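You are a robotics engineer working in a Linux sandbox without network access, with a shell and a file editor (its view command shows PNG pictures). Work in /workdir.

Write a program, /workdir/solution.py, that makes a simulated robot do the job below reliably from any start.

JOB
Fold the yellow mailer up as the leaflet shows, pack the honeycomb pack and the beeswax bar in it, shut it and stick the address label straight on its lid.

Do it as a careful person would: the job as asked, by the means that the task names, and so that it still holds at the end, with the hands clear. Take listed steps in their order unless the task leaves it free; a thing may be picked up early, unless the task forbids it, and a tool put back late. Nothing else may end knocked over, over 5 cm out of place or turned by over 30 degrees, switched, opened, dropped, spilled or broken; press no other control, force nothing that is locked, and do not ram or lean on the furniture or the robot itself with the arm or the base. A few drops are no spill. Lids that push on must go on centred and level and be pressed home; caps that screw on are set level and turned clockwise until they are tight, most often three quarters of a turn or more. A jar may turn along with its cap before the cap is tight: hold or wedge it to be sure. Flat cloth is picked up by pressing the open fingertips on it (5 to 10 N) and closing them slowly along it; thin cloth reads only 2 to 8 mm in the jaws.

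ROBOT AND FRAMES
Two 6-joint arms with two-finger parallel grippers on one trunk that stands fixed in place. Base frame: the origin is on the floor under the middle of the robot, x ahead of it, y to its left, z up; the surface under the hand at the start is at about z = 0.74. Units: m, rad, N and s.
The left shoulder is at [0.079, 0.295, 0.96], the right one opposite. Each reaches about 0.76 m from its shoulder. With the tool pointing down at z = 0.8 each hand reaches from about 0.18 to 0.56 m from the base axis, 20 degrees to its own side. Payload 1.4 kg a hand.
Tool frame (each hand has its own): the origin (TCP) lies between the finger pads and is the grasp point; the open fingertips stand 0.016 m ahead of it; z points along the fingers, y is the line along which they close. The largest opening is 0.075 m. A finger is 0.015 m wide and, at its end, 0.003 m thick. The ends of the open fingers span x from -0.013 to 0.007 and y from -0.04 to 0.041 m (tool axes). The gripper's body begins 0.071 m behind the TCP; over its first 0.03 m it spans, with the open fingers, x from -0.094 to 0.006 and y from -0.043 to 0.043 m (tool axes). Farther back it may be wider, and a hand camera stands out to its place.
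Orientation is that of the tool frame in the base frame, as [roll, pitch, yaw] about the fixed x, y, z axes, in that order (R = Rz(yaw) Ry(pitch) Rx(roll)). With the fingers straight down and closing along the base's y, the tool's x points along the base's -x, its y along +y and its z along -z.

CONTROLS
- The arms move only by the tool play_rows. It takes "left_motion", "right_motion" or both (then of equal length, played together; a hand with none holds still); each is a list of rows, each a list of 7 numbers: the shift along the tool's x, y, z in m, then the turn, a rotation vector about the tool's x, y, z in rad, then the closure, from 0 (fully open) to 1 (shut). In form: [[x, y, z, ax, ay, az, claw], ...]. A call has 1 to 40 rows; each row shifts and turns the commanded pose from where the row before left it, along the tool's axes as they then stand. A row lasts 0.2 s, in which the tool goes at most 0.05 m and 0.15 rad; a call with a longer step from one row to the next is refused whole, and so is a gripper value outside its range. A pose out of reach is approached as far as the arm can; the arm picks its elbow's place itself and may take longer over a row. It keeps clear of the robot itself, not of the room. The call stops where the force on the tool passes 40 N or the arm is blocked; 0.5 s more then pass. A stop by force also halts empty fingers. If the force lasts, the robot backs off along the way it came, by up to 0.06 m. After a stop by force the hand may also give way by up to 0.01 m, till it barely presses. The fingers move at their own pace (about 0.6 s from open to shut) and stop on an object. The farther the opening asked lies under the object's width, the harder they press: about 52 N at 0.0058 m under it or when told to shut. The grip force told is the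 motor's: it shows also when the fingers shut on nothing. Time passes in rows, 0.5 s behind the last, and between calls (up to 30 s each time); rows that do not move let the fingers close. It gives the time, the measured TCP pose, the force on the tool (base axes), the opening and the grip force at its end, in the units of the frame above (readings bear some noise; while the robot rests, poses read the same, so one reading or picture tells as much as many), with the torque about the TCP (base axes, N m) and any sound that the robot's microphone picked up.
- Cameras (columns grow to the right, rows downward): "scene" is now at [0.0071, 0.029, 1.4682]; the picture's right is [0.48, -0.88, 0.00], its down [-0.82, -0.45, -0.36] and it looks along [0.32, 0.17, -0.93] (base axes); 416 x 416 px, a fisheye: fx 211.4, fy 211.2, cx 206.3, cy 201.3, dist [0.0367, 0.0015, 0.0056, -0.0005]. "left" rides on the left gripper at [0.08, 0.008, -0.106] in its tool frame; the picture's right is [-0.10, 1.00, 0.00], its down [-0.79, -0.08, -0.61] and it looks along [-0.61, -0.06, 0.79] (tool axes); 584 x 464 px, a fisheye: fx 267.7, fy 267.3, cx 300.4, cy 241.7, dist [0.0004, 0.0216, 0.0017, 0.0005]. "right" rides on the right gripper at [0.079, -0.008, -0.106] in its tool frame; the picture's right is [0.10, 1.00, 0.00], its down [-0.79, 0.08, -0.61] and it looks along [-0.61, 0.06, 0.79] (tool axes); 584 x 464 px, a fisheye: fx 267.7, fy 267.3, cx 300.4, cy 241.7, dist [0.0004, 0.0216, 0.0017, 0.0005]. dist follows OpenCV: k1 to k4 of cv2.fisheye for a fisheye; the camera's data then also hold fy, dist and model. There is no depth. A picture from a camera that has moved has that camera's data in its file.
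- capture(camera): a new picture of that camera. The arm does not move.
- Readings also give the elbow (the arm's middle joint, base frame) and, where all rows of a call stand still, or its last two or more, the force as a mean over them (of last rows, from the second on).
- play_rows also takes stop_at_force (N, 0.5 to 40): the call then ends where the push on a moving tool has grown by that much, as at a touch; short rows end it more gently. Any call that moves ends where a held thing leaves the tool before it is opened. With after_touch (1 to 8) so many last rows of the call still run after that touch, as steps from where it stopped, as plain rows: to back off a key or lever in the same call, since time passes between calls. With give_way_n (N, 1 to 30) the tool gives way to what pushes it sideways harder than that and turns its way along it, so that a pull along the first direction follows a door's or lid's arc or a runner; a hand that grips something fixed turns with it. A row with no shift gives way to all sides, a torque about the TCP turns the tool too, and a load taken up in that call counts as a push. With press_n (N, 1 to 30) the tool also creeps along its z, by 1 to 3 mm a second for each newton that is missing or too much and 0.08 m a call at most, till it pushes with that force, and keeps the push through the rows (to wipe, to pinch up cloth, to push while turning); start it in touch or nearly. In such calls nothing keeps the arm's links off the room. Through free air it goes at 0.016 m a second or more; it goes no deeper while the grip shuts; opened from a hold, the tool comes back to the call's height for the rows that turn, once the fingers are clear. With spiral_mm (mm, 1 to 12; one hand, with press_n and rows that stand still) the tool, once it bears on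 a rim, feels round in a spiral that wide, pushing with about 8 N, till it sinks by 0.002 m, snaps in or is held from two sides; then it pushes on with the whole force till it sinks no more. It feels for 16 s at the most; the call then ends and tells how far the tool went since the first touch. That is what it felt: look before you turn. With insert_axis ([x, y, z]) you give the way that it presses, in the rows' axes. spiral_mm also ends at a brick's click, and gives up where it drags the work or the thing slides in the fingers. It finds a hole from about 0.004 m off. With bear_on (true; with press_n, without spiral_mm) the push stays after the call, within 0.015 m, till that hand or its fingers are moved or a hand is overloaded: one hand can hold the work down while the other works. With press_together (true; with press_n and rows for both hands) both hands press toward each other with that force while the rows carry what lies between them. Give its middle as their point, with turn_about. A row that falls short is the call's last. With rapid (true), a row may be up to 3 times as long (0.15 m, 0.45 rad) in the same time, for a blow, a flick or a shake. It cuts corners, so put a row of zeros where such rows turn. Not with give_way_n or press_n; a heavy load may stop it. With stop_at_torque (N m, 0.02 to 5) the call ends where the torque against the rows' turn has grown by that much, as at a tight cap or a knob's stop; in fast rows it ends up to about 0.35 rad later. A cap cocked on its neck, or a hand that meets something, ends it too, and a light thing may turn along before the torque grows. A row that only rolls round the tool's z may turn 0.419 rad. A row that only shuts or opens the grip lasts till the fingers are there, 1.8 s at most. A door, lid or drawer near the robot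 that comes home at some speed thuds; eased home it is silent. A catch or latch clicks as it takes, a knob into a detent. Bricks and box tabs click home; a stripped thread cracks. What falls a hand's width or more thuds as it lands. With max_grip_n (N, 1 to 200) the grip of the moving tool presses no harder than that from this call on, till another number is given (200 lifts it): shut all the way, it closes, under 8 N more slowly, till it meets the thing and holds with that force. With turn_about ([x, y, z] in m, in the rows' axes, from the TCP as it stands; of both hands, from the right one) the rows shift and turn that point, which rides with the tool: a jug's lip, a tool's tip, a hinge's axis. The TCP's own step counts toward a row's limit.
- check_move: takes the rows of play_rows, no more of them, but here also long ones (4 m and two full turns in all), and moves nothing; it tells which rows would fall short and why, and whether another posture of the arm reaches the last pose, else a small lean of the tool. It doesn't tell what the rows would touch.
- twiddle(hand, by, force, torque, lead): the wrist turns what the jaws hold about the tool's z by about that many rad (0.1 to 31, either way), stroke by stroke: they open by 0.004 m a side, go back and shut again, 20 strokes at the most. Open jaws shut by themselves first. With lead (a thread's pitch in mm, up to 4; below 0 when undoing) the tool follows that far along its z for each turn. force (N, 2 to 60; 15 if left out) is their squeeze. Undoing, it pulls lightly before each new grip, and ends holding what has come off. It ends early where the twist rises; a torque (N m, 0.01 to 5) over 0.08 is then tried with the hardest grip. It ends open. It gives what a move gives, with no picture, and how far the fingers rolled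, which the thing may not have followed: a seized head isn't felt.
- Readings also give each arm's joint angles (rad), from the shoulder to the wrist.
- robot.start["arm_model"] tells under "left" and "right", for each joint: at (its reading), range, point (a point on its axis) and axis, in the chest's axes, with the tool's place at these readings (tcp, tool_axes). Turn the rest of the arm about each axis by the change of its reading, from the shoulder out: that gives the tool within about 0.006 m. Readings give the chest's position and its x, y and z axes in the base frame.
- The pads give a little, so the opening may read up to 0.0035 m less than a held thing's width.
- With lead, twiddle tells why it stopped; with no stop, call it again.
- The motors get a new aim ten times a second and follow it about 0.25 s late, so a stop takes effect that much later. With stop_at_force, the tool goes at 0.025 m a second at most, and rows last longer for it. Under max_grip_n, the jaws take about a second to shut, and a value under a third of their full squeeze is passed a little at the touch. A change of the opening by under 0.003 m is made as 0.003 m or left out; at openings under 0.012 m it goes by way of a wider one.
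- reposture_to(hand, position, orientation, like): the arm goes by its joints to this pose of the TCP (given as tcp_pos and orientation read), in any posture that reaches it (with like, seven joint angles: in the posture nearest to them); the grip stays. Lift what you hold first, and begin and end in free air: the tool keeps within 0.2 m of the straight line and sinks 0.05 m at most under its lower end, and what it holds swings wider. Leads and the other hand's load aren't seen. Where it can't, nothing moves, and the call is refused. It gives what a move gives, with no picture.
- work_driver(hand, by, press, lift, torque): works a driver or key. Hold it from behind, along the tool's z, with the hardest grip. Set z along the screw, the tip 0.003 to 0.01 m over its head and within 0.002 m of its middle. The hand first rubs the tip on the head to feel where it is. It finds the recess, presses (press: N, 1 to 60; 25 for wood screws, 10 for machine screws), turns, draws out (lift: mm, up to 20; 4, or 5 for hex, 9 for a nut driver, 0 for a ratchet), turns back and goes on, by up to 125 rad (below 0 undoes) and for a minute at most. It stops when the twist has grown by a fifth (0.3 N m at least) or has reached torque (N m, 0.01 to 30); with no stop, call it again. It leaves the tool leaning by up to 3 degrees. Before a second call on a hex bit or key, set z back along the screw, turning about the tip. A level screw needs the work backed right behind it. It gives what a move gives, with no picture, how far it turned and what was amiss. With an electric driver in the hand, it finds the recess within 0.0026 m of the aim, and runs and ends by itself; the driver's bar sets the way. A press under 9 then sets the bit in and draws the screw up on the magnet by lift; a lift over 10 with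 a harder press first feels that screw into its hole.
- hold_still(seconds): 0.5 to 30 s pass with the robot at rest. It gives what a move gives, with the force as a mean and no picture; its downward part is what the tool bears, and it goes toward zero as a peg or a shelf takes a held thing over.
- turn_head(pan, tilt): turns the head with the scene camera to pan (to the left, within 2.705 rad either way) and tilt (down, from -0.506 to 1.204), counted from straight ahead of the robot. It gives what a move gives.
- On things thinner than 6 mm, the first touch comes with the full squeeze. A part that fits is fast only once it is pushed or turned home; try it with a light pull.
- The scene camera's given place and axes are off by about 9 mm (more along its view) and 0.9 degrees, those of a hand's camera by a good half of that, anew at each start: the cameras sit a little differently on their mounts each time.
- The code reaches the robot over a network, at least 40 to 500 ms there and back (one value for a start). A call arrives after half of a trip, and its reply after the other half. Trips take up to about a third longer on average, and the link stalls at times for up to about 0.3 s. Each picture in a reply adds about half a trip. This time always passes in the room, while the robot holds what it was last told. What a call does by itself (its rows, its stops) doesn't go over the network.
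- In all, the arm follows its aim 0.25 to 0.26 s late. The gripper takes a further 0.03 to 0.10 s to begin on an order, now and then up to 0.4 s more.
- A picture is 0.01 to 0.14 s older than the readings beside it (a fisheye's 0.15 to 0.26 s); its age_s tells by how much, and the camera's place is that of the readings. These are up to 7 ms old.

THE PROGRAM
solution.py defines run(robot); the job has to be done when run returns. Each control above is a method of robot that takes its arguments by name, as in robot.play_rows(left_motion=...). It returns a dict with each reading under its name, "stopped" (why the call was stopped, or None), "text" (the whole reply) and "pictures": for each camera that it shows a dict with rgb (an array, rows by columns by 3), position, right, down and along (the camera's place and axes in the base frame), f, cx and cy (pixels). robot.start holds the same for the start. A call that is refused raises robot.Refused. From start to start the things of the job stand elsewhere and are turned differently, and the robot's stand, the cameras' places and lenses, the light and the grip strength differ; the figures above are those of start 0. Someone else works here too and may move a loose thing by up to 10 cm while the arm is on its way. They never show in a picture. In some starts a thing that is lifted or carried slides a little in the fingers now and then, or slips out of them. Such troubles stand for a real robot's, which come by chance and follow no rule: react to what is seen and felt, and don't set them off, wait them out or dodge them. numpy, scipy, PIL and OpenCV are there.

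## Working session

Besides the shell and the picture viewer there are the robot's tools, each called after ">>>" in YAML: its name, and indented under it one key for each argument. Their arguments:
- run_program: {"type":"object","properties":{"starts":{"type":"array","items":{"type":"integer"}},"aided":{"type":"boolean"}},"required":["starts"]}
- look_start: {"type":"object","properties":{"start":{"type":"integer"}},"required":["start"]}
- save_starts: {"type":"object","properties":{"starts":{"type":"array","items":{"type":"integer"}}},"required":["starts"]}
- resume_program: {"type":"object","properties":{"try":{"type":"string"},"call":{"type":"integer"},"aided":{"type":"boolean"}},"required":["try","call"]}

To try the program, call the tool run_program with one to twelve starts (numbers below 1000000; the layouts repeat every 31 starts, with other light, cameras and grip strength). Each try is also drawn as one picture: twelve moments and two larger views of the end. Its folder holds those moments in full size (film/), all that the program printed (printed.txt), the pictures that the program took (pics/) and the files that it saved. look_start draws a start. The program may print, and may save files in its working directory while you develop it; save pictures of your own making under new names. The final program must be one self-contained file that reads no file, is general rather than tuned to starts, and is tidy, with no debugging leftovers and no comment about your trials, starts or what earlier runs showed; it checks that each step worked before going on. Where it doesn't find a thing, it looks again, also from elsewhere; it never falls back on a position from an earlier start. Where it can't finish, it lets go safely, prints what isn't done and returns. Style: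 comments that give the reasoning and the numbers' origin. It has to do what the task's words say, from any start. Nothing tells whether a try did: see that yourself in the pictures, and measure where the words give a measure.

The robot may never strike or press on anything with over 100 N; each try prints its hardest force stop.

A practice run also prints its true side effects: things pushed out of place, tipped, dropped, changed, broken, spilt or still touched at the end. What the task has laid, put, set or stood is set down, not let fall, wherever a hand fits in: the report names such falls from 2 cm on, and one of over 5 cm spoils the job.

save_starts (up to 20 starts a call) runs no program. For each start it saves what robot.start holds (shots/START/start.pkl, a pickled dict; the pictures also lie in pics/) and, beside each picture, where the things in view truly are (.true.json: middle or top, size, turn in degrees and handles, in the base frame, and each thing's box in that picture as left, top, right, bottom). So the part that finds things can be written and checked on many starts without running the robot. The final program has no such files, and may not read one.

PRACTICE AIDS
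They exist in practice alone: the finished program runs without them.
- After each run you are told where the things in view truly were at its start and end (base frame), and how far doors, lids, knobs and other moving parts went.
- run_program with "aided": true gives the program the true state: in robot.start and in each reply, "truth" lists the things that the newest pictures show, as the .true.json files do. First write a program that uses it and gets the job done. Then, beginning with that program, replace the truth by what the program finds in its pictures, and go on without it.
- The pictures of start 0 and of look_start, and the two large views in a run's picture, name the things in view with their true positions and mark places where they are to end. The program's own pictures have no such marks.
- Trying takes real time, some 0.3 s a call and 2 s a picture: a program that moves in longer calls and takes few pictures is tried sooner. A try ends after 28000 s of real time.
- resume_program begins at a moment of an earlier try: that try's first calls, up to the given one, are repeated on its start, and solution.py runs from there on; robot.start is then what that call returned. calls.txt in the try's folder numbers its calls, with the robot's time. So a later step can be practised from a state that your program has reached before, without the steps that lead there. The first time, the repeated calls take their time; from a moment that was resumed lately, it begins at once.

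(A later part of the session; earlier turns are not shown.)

```bash
cd /workdir/dev; cat p_job.py | sed -n 420,720p
```

```text
            parts = [CURL[:3], CURL[3:7], CURL[7:]]
        for part in parts:
            self.rig.go(side, *[aim(*at) for at in part], step=0.008)
            self.show(str(part[-1][:2]), side, OTHER[side])  # dev
        for z, grip, force in ((10, 7, 18), (8, 9, 20), (16, 14, 25)):
            # only a pinch low down brings the tabs over the slots; three layers of card then read under 10.5 mm
            self.rig.go(side, aim(76, z + 1, 0, 26), aim(94.5, z, 0, 0), step=0.004, rest=3, max_grip_n=200)
            self.show("shut", side)  # dev
            if 0.005 < arm.width < 0.0105 and not self.spoil(side):  # dev
            #final if 0.005 < arm.width < 0.0105:
                # a light grip lets the fingers slide, and they wipe the inner wall down into the slots
                self.rig.go(side, aim(94.5, z, 0, 0), rest=2, max_grip_n=grip)
                self.rig.go(side, aim(94.5, 4, 0, 0).but(push=arm.aim.R[:, 2] * force), step=0.004, rest=2)
                self.show("wiped", side)  # dev
                self.rig.go(side, aim(94.5, 6, 0, 0))
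            if self.rig.clicks >= clicks + 2 or arm.width < 0.005:
                break
        self.box.angles.update(chain(side, *(LOCKED if self.rig.clicks > clicks else FLAT if arm.width < 0.005 else LOOSE)))
        self.rig.go(side, aim(82, 7, 0, 25), rest=2, max_grip_n=200)
        self.rig.go(side, aim(82, 75, 0, 25), rest=1)

    def left_wall(self):
        """The back wall would spring back, so it is held till the left side has locked its ear in."""
        self.bring()
        self.crack_side("left")
        self.raise_back()
        self.roll("left")

    def on_wall(self, box):
        return Aim(box.p(-94.5, -20, 34), box.R @ tool(X, -Y, 0, 30), claw(35))

    def slide(self, station="lid", metres=0.025, degrees=6):
        """Unless the box is that near a station, pinch its left wall and slide it there."""
        goal = self.stations[station]
        if not near(self.box, goal, metres, degrees):
            self.pinch("left", self.on_wall(self.box), 0.045)
            self.rig.go("left", self.on_wall(goal).but(claw=1), step=0.012, turn=0.05, rest=1)
            self.box = self.box.at(goal.x, goal.y, goal.yaw)
            self.show("carried", "left")  # dev
            self.look()

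    def right_wall(self):
        """The hand needs more room for this than for the flat work, so the box may first have to get away from the feeder."""
        self.slide("roll", 0.012, 3)
        self.crack_side("right")
        self.pinch("left", self.on_wall(self.box), 0.045)
        self.roll("right")

    def seat(self):
        """The tabs click 1 mm before they are all the way in. The fingers' straight ends, set across a rim, press it level.
        The hand leans away from the lid, or its wrist would come down on the tuck flap."""
        self.slide()
        for hand, s in SIGN.items():
            turns = [self.box.R @ tool(Y, s * X, lean, pitch) for pitch in (0, 5, 10) for lean in (15, 20)]
            aim = self.room(hand).best((Aim(self.box.p(s * 92, -4, 61), R, 1) for R in turns), lambda aim: [aim.but(UP * 0.015)])
            self.travel(hand, aim.but(UP * 0.015))
            self.confirm()
            self.press(hand, aim, 18)
            self.stow(hand)

    # ---- the goods

    def grips(self, thing, opening):
        """Ways to hold a thing across its width, by pitch and by the side the camera is on."""
        return {(pitch, way): Aim(thing.p(0, 0, 7), rz(thing.yaw) @ tool(Y, way * X, 0, pitch), claw(opening), TIP + [0.006, 0, 0])
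                for pitch in range(0, 41, 8) for way in (1, -1)}

    def nudge(self, name, goal):
        """Draw a thing that no grip reaches toward a goal, with a fingertip on its top."""
        thing = self.things[name]
        top, wanted = thing.p(0, 0, thing.size[2]), thing.at(goal.x, goal.y, 0).p(0, 0, thing.size[2])
        end = wanted
        if thing.base == TABLE:
            free = np.minimum(self.table.clearance([self.box, *self.besides(name)]), self.table.inside)
            end = min((top + rz(turn) @ X * far for turn in range(0, 360, 15) for far in (0.05, 0.08, 0.11)),
                      key=lambda p: np.linalg.norm(p - wanted) + 5 * max(0.05 - look_up(free, np.linspace(top, p, 8)[3:]).min(), 0))
        over, start, stop, off = self.room("left", but=[name]).best(self.pressing("left", [top + UP * 0.025, top, end, end + UP * 0.025]))
        self.travel("left", over)
        self.press("left", start, 5)
        push = 5 * (SLIDING * unit(end - top) - UP)
        self.rig.go("left", start.but(push=push), stop.but(push=push), stop.but(push=-UP * 5), stop, off, step=0.012)
        self.things[name] = thing.at(*end[:2], thing.yaw)
        self.show("nudged", "left")  # dev

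    def over(self, thing):
        """How high a thing is carried at its place: just off the table, or clear of the box's rim."""
        return UP * (0.015 if thing.base == TABLE else 0.072)

    def pair(self, name, start, goal):
        """The kinds of grip that take a thing from a start and put it level at a goal, or None."""
        takes, puts = self.grips(start, 75), self.grips(goal, start.size[1] + 10)
        with contextlib.suppress(Upset):
            return self.room("left", but=[name]).best(
                ((a, b) for a in takes for b in puts if a[0] == b[0]),
                lambda pair: [takes[pair[0]], puts[pair[1]], takes[pair[0]].but(UP * 0.045), puts[pair[1]].but(self.over(goal))], 0.3)

    def take(self, name, grip):
        arm, thing = self.arms["left"], self.things[name]
        print("grip", grip)  # dev
        # a last look from just above, since the thing may have been moved meanwhile
        self.travel("left", self.grips(thing, 75)[grip].but(UP * 0.03 + self.over(thing)), rest=1)
        seen = self.spot(self.eyes.view("left"), name, 0.04) if thing.base == TABLE else thing
        if seen is None or not near(seen, thing, 0.02, 15, 180):
            raise Upset(f"the {name} is not where it was")
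        seen.yaw = thing.yaw + (seen.yaw - thing.yaw + 90) % 180 - 90
        take = self.grips(seen, 75)[grip]
        self.rig.go("left", take.but(UP * 0.04), take, step=0.012, rest=1)
        self.rig.go("left", take.but(claw=1), rest=5, max_grip_n=25)
        self.show("taken", "left")  # dev
        if not 12 < arm.width * 1000 < THINGS[name][0][1] + 3:
            self.rig.go("left", take, take, take, take.but(UP * 0.045), step=0.015, max_grip_n=200)
            raise Upset(f"the fingers have missed the {name}")
        arm.load, self.origins["left"] = (seen.points() - take.tip()) @ take.R + TIP, arm.aim
        del self.things[name]
        self.rig.go("left", arm.aim.but(self.over(thing)), step=0.012)

    def put(self, name, goal, grip):
        arm = self.arms["left"]
        put = self.grips(goal, min(arm.width * 1000 + 11, 75))[grip]

        def check():
            self.show("carrying", "left")  # dev
            if arm.width < 0.012:
                arm.load = Arm.load
                raise Upset(f"the {name} has slipped out of the fingers")

        check()
        self.travel("left", put.but(self.over(goal), claw=1))
        self.confirm()
        check()
        self.rig.go("left", put.but(UP * 0.012, claw=1), step=0.015)
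        self.rig.go("left", put.but(claw=1), step=0.005, rest=1)
        arm.load, self.things[name] = Arm.load, goal
        self.show("down", "left")  # dev
        self.rig.go("left", put, rest=2, max_grip_n=200)
        self.rig.go("left", put.but(UP * 0.015 + self.over(goal)), step=0.015)

    def shift(self, name, goal, good):
        """Take a thing to goal() till its place is good. If no grip suits both places, it is set down at a third on the way."""
        spare = grips = None
        for _ in range(10):
            thing = self.things.get(name)
            if thing and good(thing):
                return
            try:
                if thing:
                    spare, grips = None, self.pair(name, thing, goal())
                    if not grips:
                        spares = list(self.asides(name, distance(fill(self.box.bodies()))))
                        spare = next((place for place in spares if self.pair(name, place, goal())), spares[0])
                        grips = self.pair(name, thing, spare)
                    if grips:
                        self.take(name, grips[0])
                    else:
                        self.nudge(name, spare if thing.base == TABLE else goal())
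                if grips:
                    self.put(name, spare or goal(), grips[1])
            except Upset as upset:
                print("Trying again:", upset)
            view = self.look()
            if not len(self.arms["left"].load):
                self.find(name, view)
        raise Unfinished(f"the {name} could not be moved")

    def pack(self):
        """The goods lie side by side, lengthwise from front to back. The pack goes first, to the far side."""
        slot = lambda name, x: Thing(*self.box.p(x, 4, 0)[:2], self.box.yaw + 90, THINGS[name][0], FLOOR)

        def good(thing, alone=False):
            # clear of where the wings and the tuck flap come down; the first thing has to leave one half of the floor free
            x, y, _ = np.transpose([self.box.local(p) for p in thing.bodies()[0]])
            return thing.base == FLOOR and np.abs(x).max() < 84 and y.min() > -53 and not (alone and min(x.max(), -x.min()) > 10)

        self.shift("pack", partial(slot, "pack", 29), partial(good, alone=True))
        self.attempt(self.slide)
        self.shift("bar", partial(slot, "bar", -40 * np.sign(self.box.local(self.things["pack"].p(0, 0, 0))[0])), good)
        for name in GOODS:
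            del self.things[name]

    # ---- the lid

    def on_lid(self, side, x, y, z, opening):
        """The hand comes from its own side, with the blades' sloping edges about upright, astride the plane of the upright lid."""
        return Aim(self.box.p(SIGN[side] * x, y, z), self.box.R @ tool(Y, SIGN[side] * X, 0, 50), claw(opening), TIP - [0.006, 0, 0])

    def wing(self, side):
        """The front finger goes round the wing's crease; the other then lies behind the lid, and the jaws finish the fold."""
        self.slide()
        box, s, holder = self.box, SIGN[side], OTHER[side]

        def aim(angle, force=0.0, reach=35):
            c, n = np.cos(np.radians(angle)), np.sin(np.radians(angle))
            y = 59 - reach * n - CARD / 2
            opening = min(55, 59 + CARD / 2 - y + (167 - angle) / 3.5)
            return self.on_lid(side, 87 + reach * c, y + opening / 2, 136, opening).but(push=box.R @ [-s * n, -c, 0] * force)

        def both(*path):
            # the hand that pinches the lid's top takes up the push and its moment
            grip = self.arms[holder].aim
            back = [grip.but(push=-aim.push, twist=cross(aim.push, aim.p - grip.p)) for aim in path]
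            self.rig.move({side: path, holder: back}, step=0.008)
            self.show("wing", side)  # dev

        # just under the lid's top, so that the finger passes well over a wing that is folded already
        self.pinch(holder, self.on_lid(holder, 48, 59, 165, 40), 0.075)
        self.travel(side, aim(-16, 0, 75))
        self.rig.go(side, aim(-35, 0, 43), step=0.015)
        both(aim(-12, 1.5), *[aim(angle, 3) for angle in (8, 35, 65, 95, 120, 140)], aim(155, 2), aim(167, 0, 34))
        # if friction has kept the finger near the crease, the jaws have to shut farther for the same angle
        if s * box.local(self.arms[side].where())[0] > 61:
            both(aim(172.5, 0, 34))
        self.rig.wait(4)
        both(aim(150, 0, 31), aim(125, 0, 30), aim(100, 0, 30), aim(60, 0, 33), aim(30, 0, 60))
        box.angles[side + " wing"] = 90
        self.let_go(holder, 0.075)

    def wings(self):
        """A wing that is short of a right angle would land on the rim, so one that looks so is folded again."""
        for side in HANDS[::-1] * 3:
            name = side + " wing"
            if self.seeming[name] < 89.5:
                self.attempt(partial(self.wing, side), *[{name: angle} for angle in (90, 45, 20, 0)])

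    def hold_rim(self):
        """The right hand bears on the middle of its wall, which loads both corners and so keeps the box from turning."""
        arm, R = self.arms["right"], self.box.R @ tool(-X, -Y, 30, 10)
        for _ in range(len(self.rims)):
            rim = Aim(self.box.p(self.rims[0], 5, 60), R, 1, corner(R))
            self.travel("right", rim.but(UP * 0.015))
            self.confirm()
            level = self.touch("right", rim)
            # the rim's top holds the fingertip up by about 6 mm; at its edges it is less, and the fingertip runs sideways
            if arm.where()[2] - arm.aim.p[2] > (0.002 if abs(self.astray()) < 3.5 else 0.005):
                self.bear("right", rim.but(level), 18)
                if self.held():
                    return
            else:
                self.miss_rim()
            self.rig.go("right", arm.aim.but(push=np.zeros(3)), rim.but(UP * 0.015), step=0.01)
        raise Upset("the right hand does not find the box's rim")

    def astray(self):
        """How far outward the right fingertip has run from its aim, in mm. A leaning one runs 1 mm inward by itself."""
        return self.box.local(self.arms["right"].where())[0] - self.rims[0] + 1

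    def miss_rim(self):
        """The rim is only 9 mm wide. A fingertip that has slid off it tells on which side its middle lies."""
        way, missed = np.sign(self.astray()) * (abs(self.astray()) > 3), self.rims[0]
        self.rims = sorted(self.rims[1:], key=lambda x: (x - missed) * way > 0) + [missed]

    def held(self):
        """Whether the right hand still bears on the rim; without it, the left hand would push the whole box away."""
        if self.arms["right"].force[2] > 9 and abs(self.astray()) < 12:
            return True
        self.miss_rim()
        return False

    def tuck(self):
        """Fold the tuck flap as far as the wrist turns, so that a fingertip can later rest on it."""
        self.slide()
        box, grip = self.box, self.on_lid("left", 45, 59, 205, 40)
        turned = lambda angle: grip.but(claw=1).turned(box.p(0, 59, 174), rot(box.R @ X * np.radians(angle)))
        self.hold_rim()
        last = self.room("left", but=["tuck"]).best(range(86, 59, -2), lambda angle: [turned(angle)])
        self.pinch("left", grip, 0.04)
        self.rig.go("left", *[turned(angle) for angle in np.linspace(0, last, 10)], step=0.012)
        self.show(f"tuck {last}", "left")  # dev
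        self.check_pinch("left")
        self.rig.wait(4)
        self.most["tuck"], box.angles["tuck"] = last + 3, sprung(last + 3)
        self.rig.go("left", *[turned(angle) for angle in np.linspace(last, box.angles["tuck"], 5)], step=0.015)
        self.let_go("left", 0.04)

    def on_tuck(self, place, lid, tuck, off=0.0):
        """The front finger of the open hand on the tuck flap's outside, with the force that holds both creases there.
        place: where along the flap, and the hand's pitch."""
        box, (x, pitch) = self.box, place
        R, angles, moments, levers = box.R @ tool(Y, -X, 15, pitch), {"lid": lid, "tuck": tuck}, [], []
        p = box.on("tuck", (x, 231.7 + 39, -CARD / 2 - off), angles)[0]
        # a crease is a spring from its rest to the farthest that it has been folded, and yields there at about 1 N mm a mm
        for name, strength in (("lid", 0.175), ("tuck", 0.16)):
            most = max(self.most[name], angles[name], 13)
            moments.append(strength * max(angles[name] - sprung(most), 0) / (most - sprung(most)))
            levers.append(cross(box.R @ X, p - box.on(name, (x, PANELS[name][1][1], 0), angles)[0]))
        return Aim(p, R, claw(72), fingertip(R, box.R @ -Y, 72), np.linalg.lstsq(levers, moments, rcond=None)[0] * (off == 0))

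    def on_top(self, place, lid, radius, opening, force=0.0, off=0.0, lean=3):
        """The back finger on the lid's top."""
        p, axes = self.box.on("lid", (place[0], 117 + radius, -CARD / 2 - off), {"lid": lid})
        R = self.box.R @ tool(Y, -X, lean, place[1])
        return Aim(p, R, claw(opening), fingertip(R, self.box.R @ Y, opening), axes[:, 2] * force)

    def resting(self):
        return sprung(self.most["lid"]), sprung(self.most["tuck"])

    def felt(self):
        """The flap's angle, as told by how near to the lid's crease the fingertip on it is (law of cosines)."""
        span = np.linalg.norm((self.box.local(self.arms["left"].where()) - [0, 59, 59.3])[1:])
        return np.degrees(np.arccos(np.clip((span ** 2 - 114.7 ** 2 - 39 ** 2) / (2 * 114.7 * 39), -1, 1))) + 1

    def lead(self, place, *stages, until=180):
```

```bash
cd /workdir/dev; cat p_job.py | sed -n 720,961p; cat p_run.py; cat mk.py
```

```text
    def lead(self, place, *stages, until=180):
        """The fingertip sticks to the flap by friction, so its place sets both creases, as long as neither is eased.
        The arm is soft, so after each stage the aims are shifted by what the hand has missed. It ends early at a flap's angle (until)."""
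        arm, back, bias = self.arms["left"], self.box.R @ Y, 0.0
        self.rig.go("left", self.on_tuck(place, *self.resting(), 12), rest=1)
        for stage in ([(*self.resting(), 1), *stages[0]], *stages[1:]):
            aims = [self.on_tuck(place, *angles) for angles in stage]
            self.rig.go("left", *[aim.but(back * bias) for aim in aims], step=0.008)
            self.show(f"lead {stage[-1]} {bias * 1000:.0f} felt {self.felt():.0f}", "left", "right")  # dev
            self.most = {name: max(self.most[name], angle) for name, angle in zip(("lid", "tuck"), stage[-1])}
            if self.felt() >= until:
                return
            # with no flap to bear on, the push carries the finger on
            missed = (aims[-1].p - arm.where()) @ back
            if missed + bias < -0.014 or not self.held():
                self.leave_tuck(place)
                raise Upset("a finger has slipped off the box")
            bias = np.clip(bias + 0.6 * missed, -0.02, 0.02)

    def leave_tuck(self, place):
        """Out to the front first and then up, in case the finger has got under the flap."""
        aim, z = self.on_tuck(place, 0, 0, 1), self.box.local(self.arms["left"].where())[2]
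        self.rig.go("left", *[aim.but(p=self.box.p(place[0], *at)) for at in ((-92, max(z, 75)), (-92, 165), (-50, 195))], step=0.02, rest=1)
        self.box.angles.update(zip(("lid", "tuck"), self.resting()))

    def soften(self, place):
        """A finger would slip against new creases. So first the flap is folded farther, and then the lid, with the flap outside."""
        if self.most["tuck"] < 100:
            # from about 112 degrees on, the finger would slide off the flap's end
            self.lead(place, [(6, 45, 0.1), (13, 50), (18, 62), (23, 78), (26, 85)], [(27, 92)], [(28, 99)], [(29, 105)], [(30, 110)], until=101)
            self.most["tuck"] = np.clip(self.felt(), 101, 110)
            self.rig.wait(2)
            # the way back keeps in front of the flap's end, in case that has sprung past the finger
            eased = self.on_tuck(place, 27, 80, 2)
            self.rig.go("left", eased, *[eased.but(p=self.box.p(place[0], *at)) for at in ((-50, 175), (-45, 215))], step=0.015)
        if self.most["lid"] < 80:
            lid, shut = self.resting()[0], lambda lid, force=0, off=0: self.on_top(place, lid, 88, 0, force, off + 3, 0)
            behind = shut(lid, 0, 18)
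            self.rig.go("left", behind.but(p=self.box.p(place[0], 45, 225)), rest=2)
            self.rig.go("left", behind.but(UP * 0.04), behind, shut(lid, 0, 4), step=0.012)
            for angles in np.linspace(lid + 5, 85, 12).reshape(4, 3):
                if not self.held():
                    self.rig.go("left", shut(max(angles[0] - 30, lid), 0, 30), step=0.02)
                    raise Upset("a finger has slipped off the box")
                self.rig.go("left", *[shut(a, 2.3) for a in angles], step=0.012)
            self.show("soft", "left")  # dev
            self.rig.wait(6)
            # the soft arm stays 4 degrees short, and a fold that is held sets like a quick one that goes 9 degrees farther
            self.most["lid"] = 90
            self.rig.go("left", *[shut(a) for a in np.linspace(78, 48, 4)], shut(48, 0, 45), step=0.02)
            self.rig.go("left", self.on_tuck(place, *self.resting(), 30))

    def close(self):
        """The flap's end passes inside the front wall if it is folded by over 103 degrees when the lid is at 63; 118 leaves 14 mm."""
        if self.most["lid"] == 0:
            self.slide()
        box = self.box
        self.hold_rim()
        place = self.room("left", but=PANELS).best(itertools.product((15, 5, -5, -15, -25), (15, 25)),
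                                                   lambda place: [self.on_tuck(place, *at) for at in ((*self.resting(), 14), (40, 110), (69, 119))])
        print("close", place)  # dev
        self.travel("left", self.on_tuck(place, *self.resting(), 14))
        self.soften(place)
        lid = self.resting()[0]
        self.lead(place, *[[(max(a, lid + 3), b)] for a, b in ((48, 68), (50, 80), (51, 92), (52, 105), (53, 113), (55, 117), (60, 118), (65, 119), (69, 119))])
        # The jaws narrow till the back finger bears on the lid, so the flap's end is under the wall's rim even if the front one has slid.
        last, R = self.arms["left"].aim, box.R @ tool(Y, -X, 12, place[1])
        self.rig.go("left", *[last.but(R=R, claw=claw(opening), at=fingertip(R, box.R @ -Y, opening)) for opening in np.linspace(68, 55, 5)], rest=1)
        self.show("cupped", "left")  # dev
        # the flap then springs against the wall's inside, and friction keeps it down
        self.rig.go("left", *[self.on_top(place, lid, radius, opening, 4, 0, lean) for lid, radius, opening, lean
                              in ((78, 55, 55, 10), (80, 55, 61, 7), (82, 55, 67, 4), (84, 57, 72, 3))], step=0.008, rest=1)
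        self.show("down", "left")  # dev
        self.stow("right")
        self.rig.go("left", self.on_top(place, 90, 60, 72), self.on_top(place, 90, 60, 72, 10), step=0.005, rest=10)
        self.show("home", "left")  # dev
        # a lid that is home gives way under the finger, which then feels 5 N at most; one that sits on something does not
        blocked = self.arms["left"].force[2] > 12
        self.rig.go("left", self.on_top(place, 90, 60, 72), self.on_top(place, 90, 60, 72, 0, 25), step=0.01)
        # seen from above, a lid that has sprung up hides in the box's outline; the hand's camera sees it from the side
        self.most["lid"] = 98
        self.leave_tuck(place)
        shut = self.locate(self.eyes.view(), box.at(box.x, box.y, box.yaw, lid=90, tuck=90))[0]
        view, self.box = self.eyes.view("left"), box.at(shut.x, shut.y, shut.yaw)
        print("shut?", view.agreement(shut), view.agreement(self.box))  # dev
        if view.agreement(shut) < max(view.agreement(self.box), 0):
            raise Upset("the lid has sprung up again")
        if blocked:
            raise Unfinished("something under the lid keeps it from shutting")
        self.box = shut

    # ---- the label

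    def carry(self, goal):
        """The shut box is too wide for the jaws, so the hands squeeze it between their fingertips, low on its ends, and slide it."""
        box, paths = self.box, {}
        way = np.array([goal.x - box.x, goal.y - box.y, (goal.yaw - box.yaw + 180) % 360 - 180])
        poses = [box.at(*(way * part + [box.x, box.y, box.yaw])) for part in np.linspace(0, 1, 7)]
        places = [(poses[0], 125), *[(pose, 102) for pose in poses], (poses[-1], 125)]
        for hand, s in SIGN.items():
            turns = [tool(-s * X, -Y, lean, pitch) for lean in (30, 22) for pitch in (10, 20, 0, 30, 40, -10)]
            paths[hand] = self.room(hand, beside=[], but=PANELS).best([Aim(pose.p(s * x, 0, 20), pose.R @ R, 1) for pose, x in places] for R in turns)
            self.travel(hand, paths[hand][0])
        self.confirm()
        # the table holds each end back with about 1 N, which a squeeze of 5 N passes on by friction
        pushes = {hand: [b.but(push=pose.R @ X * -5 * SIGN[hand] + (b.p - a.p) / max(np.linalg.norm(b.p - a.p), 0.002))
                         for pose, a, b in zip(poses, path[1:2] + path[1:], path[1:])] for hand, path in paths.items()}
        self.rig.move({hand: [path[1], *pushes[hand]] for hand, path in paths.items()}, step=0.01, turn=0.06, rest=1)
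        self.box = poses[-1]
        self.show("turned", *HANDS)  # dev
        self.rig.move({hand: path[-2:] for hand, path in paths.items()}, step=0.015)

    def turn_box(self):
        """With the label's length pointing at the right shoulder, that wrist can lay it with the camera on either side, and the
        arms do not cross. 6 degrees short of that is the middle of the wrist's range."""
        lid = self.stations["lid"]
        ahead, left = (lid.p(0, 0, 0) - self.arms["right"].point[0])[:2]
        goal = lid.at(lid.x, lid.y, np.degrees(np.arctan2(left, ahead)) - 96)
        for _ in range(4):
            if not near(self.box, goal, 0.025, 7):
                with contextlib.suppress(Upset):
                    self.carry(goal)
                self.look()

    def on_label(self, label, way, y, z, tilt, opening=0):
        """The hand at a label's free end, pointing along it and down by tilt, one finger over the other."""
        return Aim(label.p(0, y, z), rz(label.yaw) @ tool(Y, way * X, 90 - tilt), claw(opening))

    def address(self):
        """The label's place on the shut lid, as the leaflet shows it."""
        x, y, top = self.box.p(21, 0, 61)
        return Thing(x, y, self.box.yaw, THINGS["label"][0], top)

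    def peel(self, deeper):
        """The label's end stands out over the feeder's bar: the lower finger goes under it and bends it up, and the hand
        draws it off upward. Gives the side that the camera is on."""
        arm, view = self.arms["right"], self.look()

        def path(label, way, tilt):
            s, c = np.sin(np.radians(tilt)), np.cos(np.radians(tilt))
            lower = lambda y, z, opening: self.on_label(label, way, y + s * opening / 2, z + c * opening / 2, tilt, opening)
            # The lower fingertip passes 9 mm clear of the label's end, goes level under it, and then round the bar, 24 mm from that end.
            start = lower(-40 - (9 - 10 * c) / s, -10, 44)
            curl = np.r_[np.linspace((deeper - 31, -10, 44), (deeper - 29, 1, 28), 5), np.linspace((deeper - 29, 1, 28), (-23, 11, 12), 5)[1:]]
            return [start.but(-start.R[:, 2] * 0.04), start] + [lower(*at) for at in (*curl, (-20, 14, 0), (-23, 28, 0), (-30, 50, 0), (-30, 90, 0))]

        feeder, label = self.find("feeder", view), self.find("label", view)
        label.yaw += 180 * (rz(label.yaw)[:2, 1] @ [feeder.x - label.x, feeder.y - label.y] < 0)
        way, tilt = self.room("right", but=["label", "feeder"]).best(
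            ((way, tilt) for tilt in (45, 50, 40, 55, 35, 60, 65) for way in (1, -1)),
            lambda how: [path(label, *how)[k] for k in (0, 1, 2, 11, 14)] + [self.on_label(self.address(), how[0], -25, 10, 40)])
        print("peel", way, tilt)  # dev
        self.travel("right", path(label, way, tilt)[0], rest=2)
        seen = self.spot(self.eyes.view("right"), "label", 0.04)
        if seen is None or not near(seen, label, 0.015, 10, 180):
            raise Upset("the label is not where it was")
        seen.yaw = label.yaw + (seen.yaw - label.yaw + 90) % 180 - 90
        aims = path(seen, way, tilt)
        self.rig.go("right", *aims[:2], step=0.012, rest=1)
        self.rig.go("right", aims[2], step=0.005, rest=1)
        self.rig.go("right", *aims[3:11], rest=1)
        # jaws that snap shut would wrench at the part that still sticks
        self.rig.go("right", aims[11], rest=5, max_grip_n=7)
        self.show("shut", "right")  # dev
        self.rig.go("right", *aims[12:], step=0.006, rest=1)
        self.show("peeled", "right")  # dev
        del self.things["label"]
        arm.load, self.origins["right"] = block(np.linspace(-25, 25, 6), (0,), np.linspace(20, 82, 7)) / 1000, aims[12]
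        return way

    def lay(self, way):
        """The far end goes down first and sticks; the hand then lowers the rest, and the other hand pins it while the fingers leave."""
        arm, place, tilt = self.arms["right"], self.address(), 40
        # the label in the hand: its shift across, how far it stands out of the fingers, its turn and its droop
        held = np.array([0, 66, 0, 4.0])
        steep = lambda: held[1] * np.sin(np.radians(tilt + held[3])) * 0.97

        def grip(z, hover=0.0):
            # with the far end in its place and the fingers z over the lid; the label bends, which shortens it a little
            aim = self.on_label(place, way, 40 - np.sqrt(held[1] ** 2 - 1.15 * z * z), z + hover, tilt)
            normal = aim.R[:, 1] * np.sign(aim.R[2, 1])
            return aim.but(place.p(-held[0], 0, 0) - place.p(0, 0, 0), R=rot(normal * -np.radians(held[2])) @ aim.R)

        def sheet(x):
            tip, R = arm.pose()
            normal = R[:, 1] * np.sign(R[2, 1])
            corners = block((-25, 25), (x[1] - 80, x[1]), (0, 0.2)) @ (rz(x[2]) @ rx(-x[3])).T + [x[0], 0, 0]
            return [tip + corners @ [cross(R[:, 2], normal), R[:, 2], normal] / 1000]

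        self.travel("right", grip(steep(), 25))
        load, arm.load = arm.load, Arm.load
        turns = [self.box.R @ tool(rz(yaw) @ Y, rz(yaw) @ -X, 0, pitch) for pitch in (30, 40, 50) for yaw in (0, -15, -30)]
        dab = self.room("left", beside=[grip(8).but(claw=claw(14))], but=PANELS).best(
            (Aim(place.p(0, 24, 0), R, 1, TIP + [0.006, 0, 0]) for R in turns), lambda aim: [aim, aim.but(-aim.R[:, 2] * 0.05)])
        arm.load = load
        self.travel("left", dab.but(-dab.R[:, 2] * 0.11 + self.box.R @ Y * 0.02, claw=0), rest=1)
        self.confirm()
        view = self.eyes.view("left")
        # a large turn is believed only if it explains the outline clearly better than a small one
        small, large = [view.fit(lambda x: sheet(held + x), [4, 5, turn, 3], "white", (25, 15, 8, 4, 2)) for turn in (2, 8)]
        change, _, found = large if large[2] > small[2] + 0.1 else small
        held += change
        # The label was taken straight and by its middle, and the hands are known to each other only within 6 mm
        # and 3 degrees. So only what goes beyond that counts as a slide in the fingers.
        held[[0, 2]] -= np.clip(held[[0, 2]], [-6, -3], [6, 3])
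        self.measured(view, sheet(held), held, found)  # dev
        arm.load = Arm.load
        if found < 0.3:
            raise Upset("the label is not in the hand")
        self.rig.go("right", grip(steep(), 15), grip(steep()), grip(25), grip(10), step=0.004, rest=1)
        self.show("laid", "right")  # dev
        self.rig.go("left", dab.but(-dab.R[:, 2] * 0.02), rest=1)
        self.press("left", dab, 12)
        free = arm.aim.but(arm.aim.R[:, 1] * np.sign(arm.aim.R[2, 1]) * 0.006, claw=claw(12))
        self.rig.go("right", free, rest=2)
        self.rig.go("right", free.but(self.box.R @ -Y * 0.04), step=0.004)
        self.show("back", "right")  # dev
        self.stow("right")
        # from the part that sticks outward, so that no blister is left
        for y in (10, -3, -15, -26, -35, 35):
            slack, spot = self.arms["left"].aim.but(push=np.zeros(3)), dab.but(p=place.p(0, y, 0))
            self.rig.go("left", slack, slack.but(UP * 0.014), spot.but(UP * 0.012), step=0.012)
            self.press("left", spot, 10)

    def label(self):
        way = None
        for deeper in (0, 3, -3, 6, 0):
            try:
                if not len(self.arms["right"].load):
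                    way = self.peel(deeper)
                self.lay(way)
            except Upset as upset:
                print("Trying again:", upset)
                self.look()
                continue
            view = self.look()
            self.things["label"] = self.address()
            seen = self.spot(view, "label", 0.08)
            if seen and near(seen, self.address(), 0.02, 6, 180):
                return
            raise Unfinished("the label does not lie straight in its place")
        raise Unfinished("the label could not be taken")


def run(robot):
    job = Job(robot)
    steps = job.steps()
    for k, (_, step) in enumerate(steps):
        try:
            step()
        except (Upset, Unfinished, robot.Refused) as trouble:
            print(f"Stopped: {trouble}. Not done: {'; '.join(name for name, _ in steps[k:])}.")
            job.give_up()
            return
    print("The mailer is folded, packed, shut and labelled.")
"""mk.py FROM TO [RUN:START:FROM:TO ...] : dev solution; fresh starts run stages FROM..TO, resumed tries run their own"""
import sys,re,glob,base64,pickle,os
os.chdir('/workdir/dev')
src=''.join(open(f).read() for f in('p_core.py','p_box.py','p_see.py','p_plan.py','p_work.py','p_job.py','x_dev.py'))
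names=re.search(r"NAMES='(.*?)'",src)[1].split()
span=lambda a,b:names[names.index(a):names.index(b)+1]
S={}
for arg in sys.argv[3:]:
    r,s,a,b=arg.split(':');d=f'/workdir/runs/{int(r):03d}_start{s}';raw=open(f'{d}/state_{a}.pkl','rb').read()
    t=float(re.search(rf'^== {a} (\S+)',open(d+'/log.txt').read(),re.M)[1]);S[t]=(span(a,b),base64.b64encode(raw).decode())
    print('resume',os.path.basename(d),'call',pickle.loads(raw)['calls'],'time',t)
open('../solution.py','w').write(src+f'\nRUN={span(*sys.argv[1:3])}\nSTATE={S!r}\n')
```

```bash
cd /workdir/dev; cat p_work.py
```

```text
OTHER = {"left": "right", "right": "left"}
# the front edge of the robot's trunk, on which the arms stand
TRUNK = skin(block((0.1, 0.14), (-0.4, 0.4), (0.85, 0.9)), 0.015)
# Of each thing: its size in mm, the height it lies at, its kind of colour, and the side of the table where the search begins.
THINGS = {"feeder": ((120, 112, 76), TABLE, "dark", -0.3), "label": ((50, 80, 0.2), TABLE + 0.0755, "white", -0.3),
          "bar": ((75, 32, 20), TABLE, "yellow", 0.3), "pack": ((84, 57, 27), TABLE, "pale", 0.3)}
GOODS = ("pack", "bar")
FLOOR = TABLE + CARD / 1000


def gap(points, tree):
    return min(tree.query(points, distance_upper_bound=0.04)[0].min(), 0.04)


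def near(a, b, metres, degrees, symmetry=360):
    """Whether two poses lie within some distance and angle of each other."""
    return np.hypot(a.x - b.x, a.y - b.y) < metres and abs((a.yaw - b.yaw + symmetry / 2) % symmetry - symmetry / 2) < degrees


class Room:
    """How much room a hand has, as a part of what it needs: 38 mm to the robot, 10 mm to card and things, 15 mm over the table."""

    def __init__(self, arm, hard, soft):
        self.arm = arm
        self.hard, self.soft = cKDTree(np.vstack([TRUNK] + hard)), cKDTree(np.vstack([TRUNK] + soft))

    def at(self, q, claw, tips=True):
        """Without tips, the fingers' ends may come down to the table."""
        points = self.arm.shape(q, claw)
        low = points[:, 2] if tips else points[np.linalg.norm(points - self.arm.aim_at(q, claw).p, axis=1) > 0.06, 2]
        # the robot itself keeps its hands 20 mm off its trunk's edge, and stops short of an aim that lies nearer
        ahead = points[(points[:, 2] < 0.89) & (np.abs(points[:, 1]) < 0.43), 0].min(initial=1) - 0.163
        return min(gap(points, self.hard) / 0.038, gap(points, self.soft) / 0.01, (low.min() - TABLE) / 0.015, ahead / 0.012)

    def best(self, choices, aims=lambda choice: choice, least=-1.0):
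        """The first of the choices whose aims are all in reach and have room, else the one that has most."""
        best = (least, None)
        for choice in choices:
            room = 1.0
            for aim in aims(choice):
                q = self.arm.posture(aim)
                room = min(room, least if q is None else self.at(q, aim.claw, False))
                if room <= best[0]:
                    break
            if room > best[0]:
                best = (room, choice)
            if room >= 1:
                break
        if best[0] < 0.8: print("tight", self.arm.name, round(best[0], 2))  # dev
        if best[1] is None:
            raise Upset(f"the {self.arm.name} hand does not reach there")
        return best[1]


class Worker:
    """What all steps need: moving through free air, pressing, pinching, and knowing where things are."""

    def __init__(self, robot):
        self.rig = Rig(robot)
        self.arms = self.rig.arms
        self.eyes = Eyes(self.rig)
        # only the middle of the first search: the blank is looked for within 35 cm of it, turned any way
        self.box = Box(0.45, 0, 0)
        # at the last look: the angles that fitted best, and the part of its silhouette that the mailer left unfilled, in square cm
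        self.seeming, self.misfit = {}, 0.0
        self.things = {}
        # where each hand took up what it carries
        self.origins = {}
        self.table = None

    def room(self, hand, folds=(), beside=None, but=()):
        """The room left by the things and the card (but for those named), by the card in further states (folds),
        and by the other hand at some aims (beside)."""
        other = self.arms[OTHER[hand]]
        beside = [other.aim] if beside is None else beside
        soft = [fold if isinstance(fold, np.ndarray) else self.box.standing(fold, but) for fold in (None, *folds)]
        soft += [thing.points() for name, thing in self.things.items() if name not in but]
        return Room(self.arms[hand], [other.sweep(beside)] if beside else [], soft + ([self.table.wall] if self.table else []))

    def travel(self, hand, goal, rest=0):
        """Go through free air. Lines between postures stay in reach; detours lead over the top or round by the shoulder."""
        arm, room, out = self.arms[hand], self.room(hand), -SIGN[hand]
        start = arm.aim
        posture = lambda aim, q=arm.q_home: arm.solve(aim.tip(), aim.R, q)[0]
        first, last = arm.q_goal, posture(goal)
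        enough = min(1, room.at(first, start.claw) * 0.9, room.at(last, goal.claw) * 0.9)
        lifts = np.array([(0, 0, 0), (0, 0, 0.06), (0, 0, 0.13), (-0.05, out * 0.06, 0.08), (0, out * 0.12, 0.1), (0, 0, 0.22)])
        outs, ins = [posture(start.but(lift), first) for lift in lifts], [posture(goal.but(lift), last) for lift in lifts]
        middles = [[]] + [[posture(Aim([0.33, out * 0.33, TABLE + z], DOWN, 0))] for z in (0.16, 0.26)]
        routes = [[first, a] + middle + [b, last] for a in outs for b in ins for middle in middles]
        known = {}

        def leg(a, b):
            if (id(a), id(b)) not in known:
                postures = np.linspace(a, b, int(np.abs(b - a).max() / 0.05) + 2)
                known[id(a), id(b)] = min(room.at(q, start.claw if a is first else goal.claw) for q in postures)
            return known[id(a), id(b)]

        best = (-np.inf, None)
        for route in sorted(routes, key=lambda route: np.linalg.norm(np.diff(route, axis=0), axis=1).sum()):
            least = np.inf
            for a, b in zip(route, route[1:]):
                least = min(least, leg(a, b))
                if least <= best[0]:
                    break
            else:
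                best = (least, route)
                if least >= enough:
                    break
        if best[0] < enough: print("tight travel", hand, round(best[0], 2), round(enough, 2))  # dev
        path = []
        for a, b in zip(best[1], best[1][1:]):
            p, q = arm.aim_at(a, 0), arm.aim_at(b, 0)
            rows = max(np.linalg.norm(q.p - p.p) / 0.04, np.linalg.norm(rotvec(p.R.T @ q.R)) / 0.125, np.abs(b - a).max() / 0.15)
            path += [arm.aim_at(q, start.claw if a is first else goal.claw) for q in np.linspace(a, b, int(np.ceil(rows - 0.02)) + 1)[1:]]
        self.rig.go(hand, *path, goal, step=0.049, turn=0.148, rest=rest)

    def touch(self, hand, aim):
        """Come down on something, and give the shift from the aim to its true height. The calibration leaves up to 5 mm of doubt
        about that. The arm yields 0.7 mm to a newton, and the hand another 0.2 mm, which the readings do not show."""
        arm = self.arms[hand]
        self.rig.go(hand, aim.but(UP * 0.004), aim.but(-UP * 0.004), step=0.004, rest=1)
        # in free air the reading stays within 4 N and the hand within 4 mm of its aim
        if arm.force[2] < 7 and arm.where()[2] - arm.aim.p[2] < 0.0055:
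            self.rig.go(hand, aim.but(-UP * 0.008), rest=1)
        self.show("touch", hand)  # dev
        return UP * (arm.where()[2] - aim.p[2] + 0.0002 * arm.force[2])

    def press(self, hand, aim, force):
        """Touch first, then bear on: a fingertip that is loaded in the air runs sideways."""
        self.bear(hand, aim.but(self.touch(hand, aim)), force)

    def bear(self, hand, aim, force):
        arm = self.arms[hand]
        self.rig.go(hand, aim.but(-UP * 0.0002 * force, push=-UP * force), rest=1)
        self.show("press", hand)  # dev
        # a hand that leans bends more than is allowed for
        if arm.force[2] < 0.9 * force:
            self.rig.go(hand, arm.aim.but(push=-UP * min(2.1 * force - arm.force[2], 1.5 * force)), rest=1)
            self.show("more", hand)  # dev

    def pressing(self, hand, points):
        """Ways to press on some points with the lowest corner of the shut fingertips, upright hands first."""
        turns = [tool(rz(yaw) @ Y, rz(yaw) @ -X, lean, pitch) for yaw in sorted(range(-120, 121, 20), key=lambda yaw: abs(yaw - 10 * SIGN[hand]))
                 for pitch in (0, 15, 30, 42) for lean in (0, -15, 15, -30, 30, -42, 42)]
        return [[Aim(p, R, 1, corner(R)) for p in points] for R in sorted(turns, key=lambda R: round(R[2, 2], 3)) if R[2, 2] < -0.63]

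    def pinch(self, hand, aim, depth=0.03, shut=None):
        """Come along the fingers, and shut them on card."""
        self.travel(hand, aim.but(-aim.R[:, 2] * depth))
        self.confirm()
        self.rig.go(hand, aim, step=0.015, max_grip_n=200)
        self.rig.go(hand, shut or aim.but(claw=1), rest=1)
        self.show("pinched", hand)  # dev
        self.check_pinch(hand)

    def check_pinch(self, hand):
        # card of 2.6 mm reads 1.3 to 2.5 mm, since the pads give
        if self.arms[hand].width < 0.0007:
            raise Upset(f"the {hand} hand has no card between its fingers")

    def let_go(self, hand, depth=0.045):
        aim = self.arms[hand].aim
        aim = aim.but(claw=min(aim.claw, claw(25)), push=np.zeros(3), twist=np.zeros(3))
        self.rig.go(hand, aim, rest=2, max_grip_n=200)
        self.rig.go(hand, aim.but(-aim.R[:, 2] * depth), step=0.02)

    def stow(self, *hands):
        """Let go of the card, and take the hands out of the scene camera's view of the table."""
        for hand in hands or HANDS:
            with contextlib.suppress(Upset):
                self.withdraw(hand)
            # a hand that has met something on the way backs off from there and looks for another way
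            if hand in self.rig.blocked:
                self.withdraw(hand)

    def withdraw(self, hand):
        arm, aside = self.arms[hand], Aim([0.22, -SIGN[hand] * 0.52, 0.97], rz(-SIGN[hand] * 40) @ DOWN, 1)
        blocked = hand in self.rig.blocked
        self.rig.blocked.discard(hand)
        if (blocked or arm.aim.claw == 1) and arm.width > 0.0007 and not len(arm.load):
            self.let_go(hand)
        elif blocked or arm.aim.push.any():
            slack = arm.aim.but(push=np.zeros(3))
            self.rig.go(hand, slack, slack.but(-slack.R[:, 2] * 0.01 + UP * 0.015))
        if not np.allclose(arm.aim.p, aside.p, atol=0.03):
            self.travel(hand, aside)

    def give_up(self):
        """Take back what is carried, let go, and get out of the way."""
        for hand, arm in self.arms.items():
            with contextlib.suppress(Upset, self.rig.robot.Refused):
                if len(arm.load):
                    self.travel(hand, self.origins[hand].but(UP * 0.02))
                    self.rig.go(hand, self.origins[hand], step=0.005, rest=1)
                    arm.load = Arm.load
                    self.rig.go(hand, arm.aim.but(claw=0), arm.aim.but(UP * 0.05, claw=0), step=0.01, max_grip_n=200)
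                self.stow(hand)

    def views(self):
        """Pictures of the table to search in: straight ahead, then with the head turned other ways."""
        self.stow()
        yield self.eyes.view()
        for pan, tilt in ((0.5, 1.1), (-0.5, 1.1), (0, 0.9)):
            self.rig.robot.turn_head(pan=pan, tilt=tilt)
            self.rig.wait(0.5)
            view = self.eyes.view()
            self.rig.robot.turn_head(pan=0, tilt=1.2)
            yield view

    def locate(self, view, box, *wider):
        """The mailer in a picture: where it was, or else in ever wider searches (metres, degrees). Gives it, the part of its
        outline that was found, and the creases' angles as they seem."""
        loose = {name: 8 for name, angle in box.angles.items() if angle}
        best, found = view.refine(box, "yellow", loose)
        for reach, turn in ((0.13, 35), *wider):
            other, better = view.refine(view.match(box, "yellow", reach, range(-turn, turn + 1, 5))[0], "yellow", loose, (8, 5, 3, 2))
            if better > 1.2 * found:
                best, found = other, better
            if found > 0.7:
                break
        return box.at(best.x, best.y, best.yaw), found, best.angles

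    def glance(self, view, others=(), wider=()):
        """Find the mailer, folded as is thought unless one of some other states fills its silhouette better by 5 square cm. Tells whether it was seen."""
        fits = [self.locate(view, self.box.at(self.box.x, self.box.y, self.box.yaw, **state), *wider) for state in ({}, *others)]
        gains = [view.agreement(box) + 5 * (k == 0) for k, (box, *_) in enumerate(fits)]
        box, found, seeming = fits[np.argmax(gains)]
        self.seen(view, box, found, gains)  # dev
        if found > 0.35:
            self.box, self.seeming, self.misfit = box, seeming, view.misses(box)
        return found > 0.35

    def look(self, *others):
        """Find the mailer and whatever else has been moved. Gives the picture."""
        for view in self.views():
            # the folded box looks much the same from behind, so only the flat blank is tried all the way round
            if self.glance(view, others, [(0.35, 80 if self.box.angles["back"] else 180)]):
                gone = [name for name, thing in self.things.items() if thing.base == FLOOR or thing.base == TABLE and view.misses(thing) > 4]
                for name in gone + ["label"] * ("feeder" in gone and "label" in self.things):
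                    self.find(name, view)
                return view
        raise Unfinished("the mailer was not found")

    def moved(self):
        """The mailer may have been moved while a hand was on its way."""
        return self.eyes.view().misses(self.box) > self.misfit + 4

    def confirm(self):
        if self.moved():
            raise Upset("the mailer is not where it was")

    def besides(self, name):
        return [thing for other, thing in self.things.items() if other != name]

    def likeliest(self, name, rough, match):
        """The best match, and its score, of a thing at a rough place. One of the goods that has fallen may lie on its side,
        but that has to show clearly."""
        length, width, height = THINGS[name][0]
        flat = match(Thing(rough.x, rough.y, rough.yaw, (length, width, height), rough.base))
        tipped = match(Thing(rough.x, rough.y, rough.yaw, (length, height, width), rough.base)) if name in GOODS else flat
        self.likelies(name, flat, tipped)  # dev
        return tipped if tipped[1] > flat[1] + 0.06 else flat

    def spot(self, view, name, reach):
        """A thing's place in one picture, or None."""
        size, base, kind, side = THINGS[name]
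        known = name != "label" and grown(view.covers(self.box, *self.besides(name)), 0.004)
        last = self.things.get(name, Thing(0.45, side, 0, size, base))
        rough, _ = view.match(Thing(last.x, last.y, last.yaw, last.size, base if name in GOODS else last.base), kind, reach, range(0, 180, 10), known)
        # the silhouette changes with the place, so it is drawn anew where the thing was found
        thing, score = self.likeliest(name, rough, lambda thing: view.match(thing, kind, 0.04, range(-8, 9, 4), known))
        thing, found = view.refine(thing, kind, radii=(5, 3, 2) if view.source[0] == "scene" else (12, 7, 4, 2))
        self.spotted(view, name, thing, score, found)  # dev
        return thing if score > 0.42 and found > 0.25 else None

    def boxed(self, view, name):
        """The place of one of the goods inside the open box, or None."""
        box = self.box
        if name in GOODS and box.angles["right inner"]:
            opening = fill([view.shadow(placed(block((-86, 86), (-53, 53), [58]), box))])
            blind = ~opening | grown(view.covers(*self.besides(name)), 0.004)
            thing, score = self.likeliest(name, Thing(box.x, box.y, box.yaw, None, FLOOR),
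                                          lambda thing: view.match(thing, "bright", 0.08, range(0, 180, 5), blind, 0))
            self.spotted(view, name, thing, score, -1)  # dev
            # the smooth shading of an empty floor scores up to 0.3, a sharp outline about 0.5
            return thing if score > 0.38 else None

    def find(self, name, view=None):
        for view in itertools.chain([view] if view else [], self.views()):
            thing = self.boxed(view, name) or self.spot(view, name, 0.4)
            if thing:
                self.things[name] = thing
                return thing
        raise Unfinished(f"the {name} was not found")

    def viewpoints(self, hand, count):
        """Postures of many kinds from which a hand's camera sees the blank in the half of its picture that the fingers leave free."""
        arm, room, middle, chosen = self.arms[hand], self.room(hand), self.box.p(*PIVOT), []
        out = np.degrees(np.arctan2(*(middle - arm.point[0])[1::-1]))
        for turn, lean, pitch, back in qmc.Halton(4, seed=len(self.eyes.sights)).random(300):
            R = rz(out + 160 * turn - 80) @ tool(Y, -X, 70 * lean - 35, 45 * pitch)
            aim = Aim(middle - R @ (unit([-0.35, 0, 1]) * (0.22 + 0.11 * back) + [0.08, 0, -0.122]), R, 1)
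            q = arm.posture(aim)
            if q is not None and aim.p[2] > TABLE + 0.07 and room.at(q, 1) >= 1:
                chosen.append((q, aim))
                if len(chosen) == count:
                    break
        while chosen:
            chosen.sort(key=lambda choice: np.abs(choice[0] - arm.q_goal).max())
            yield chosen.pop(0)[1]

    def calibrate(self, count):
        """The readings are some degrees off. The blank's known outline, seen from many postures, tells by how much."""
        eyes, todo, view = self.eyes, list(HANDS), self.look()
        eyes.blanks.append(self.box)
        eyes.sight(view)
        for _ in range(5):
            hand, before, first = todo[0], self.box, len(eyes.sights)
            for aim in self.viewpoints(hand, count):
                self.travel(hand, aim, rest=1)
                eyes.sight(eyes.view(hand))
            view = self.look()
            # the pictures count only if the blank has lain still meanwhile
            if near(before, self.box, 0.004, 1) and len(eyes.sights) >= first + count // 2:
                todo.pop(0)
            else:
                del eyes.sights[first:]
                eyes.blanks.append(self.box)
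            eyes.sight(view)
            if not todo:
                eyes.calibrate()
                for arm in self.arms.values():
                    arm.aim = arm.aim_at(arm.q_goal, arm.aim.claw)
                self.box = eyes.blanks[-1]
                return
        raise Unfinished("the hands' cameras did not see the blank well")
```

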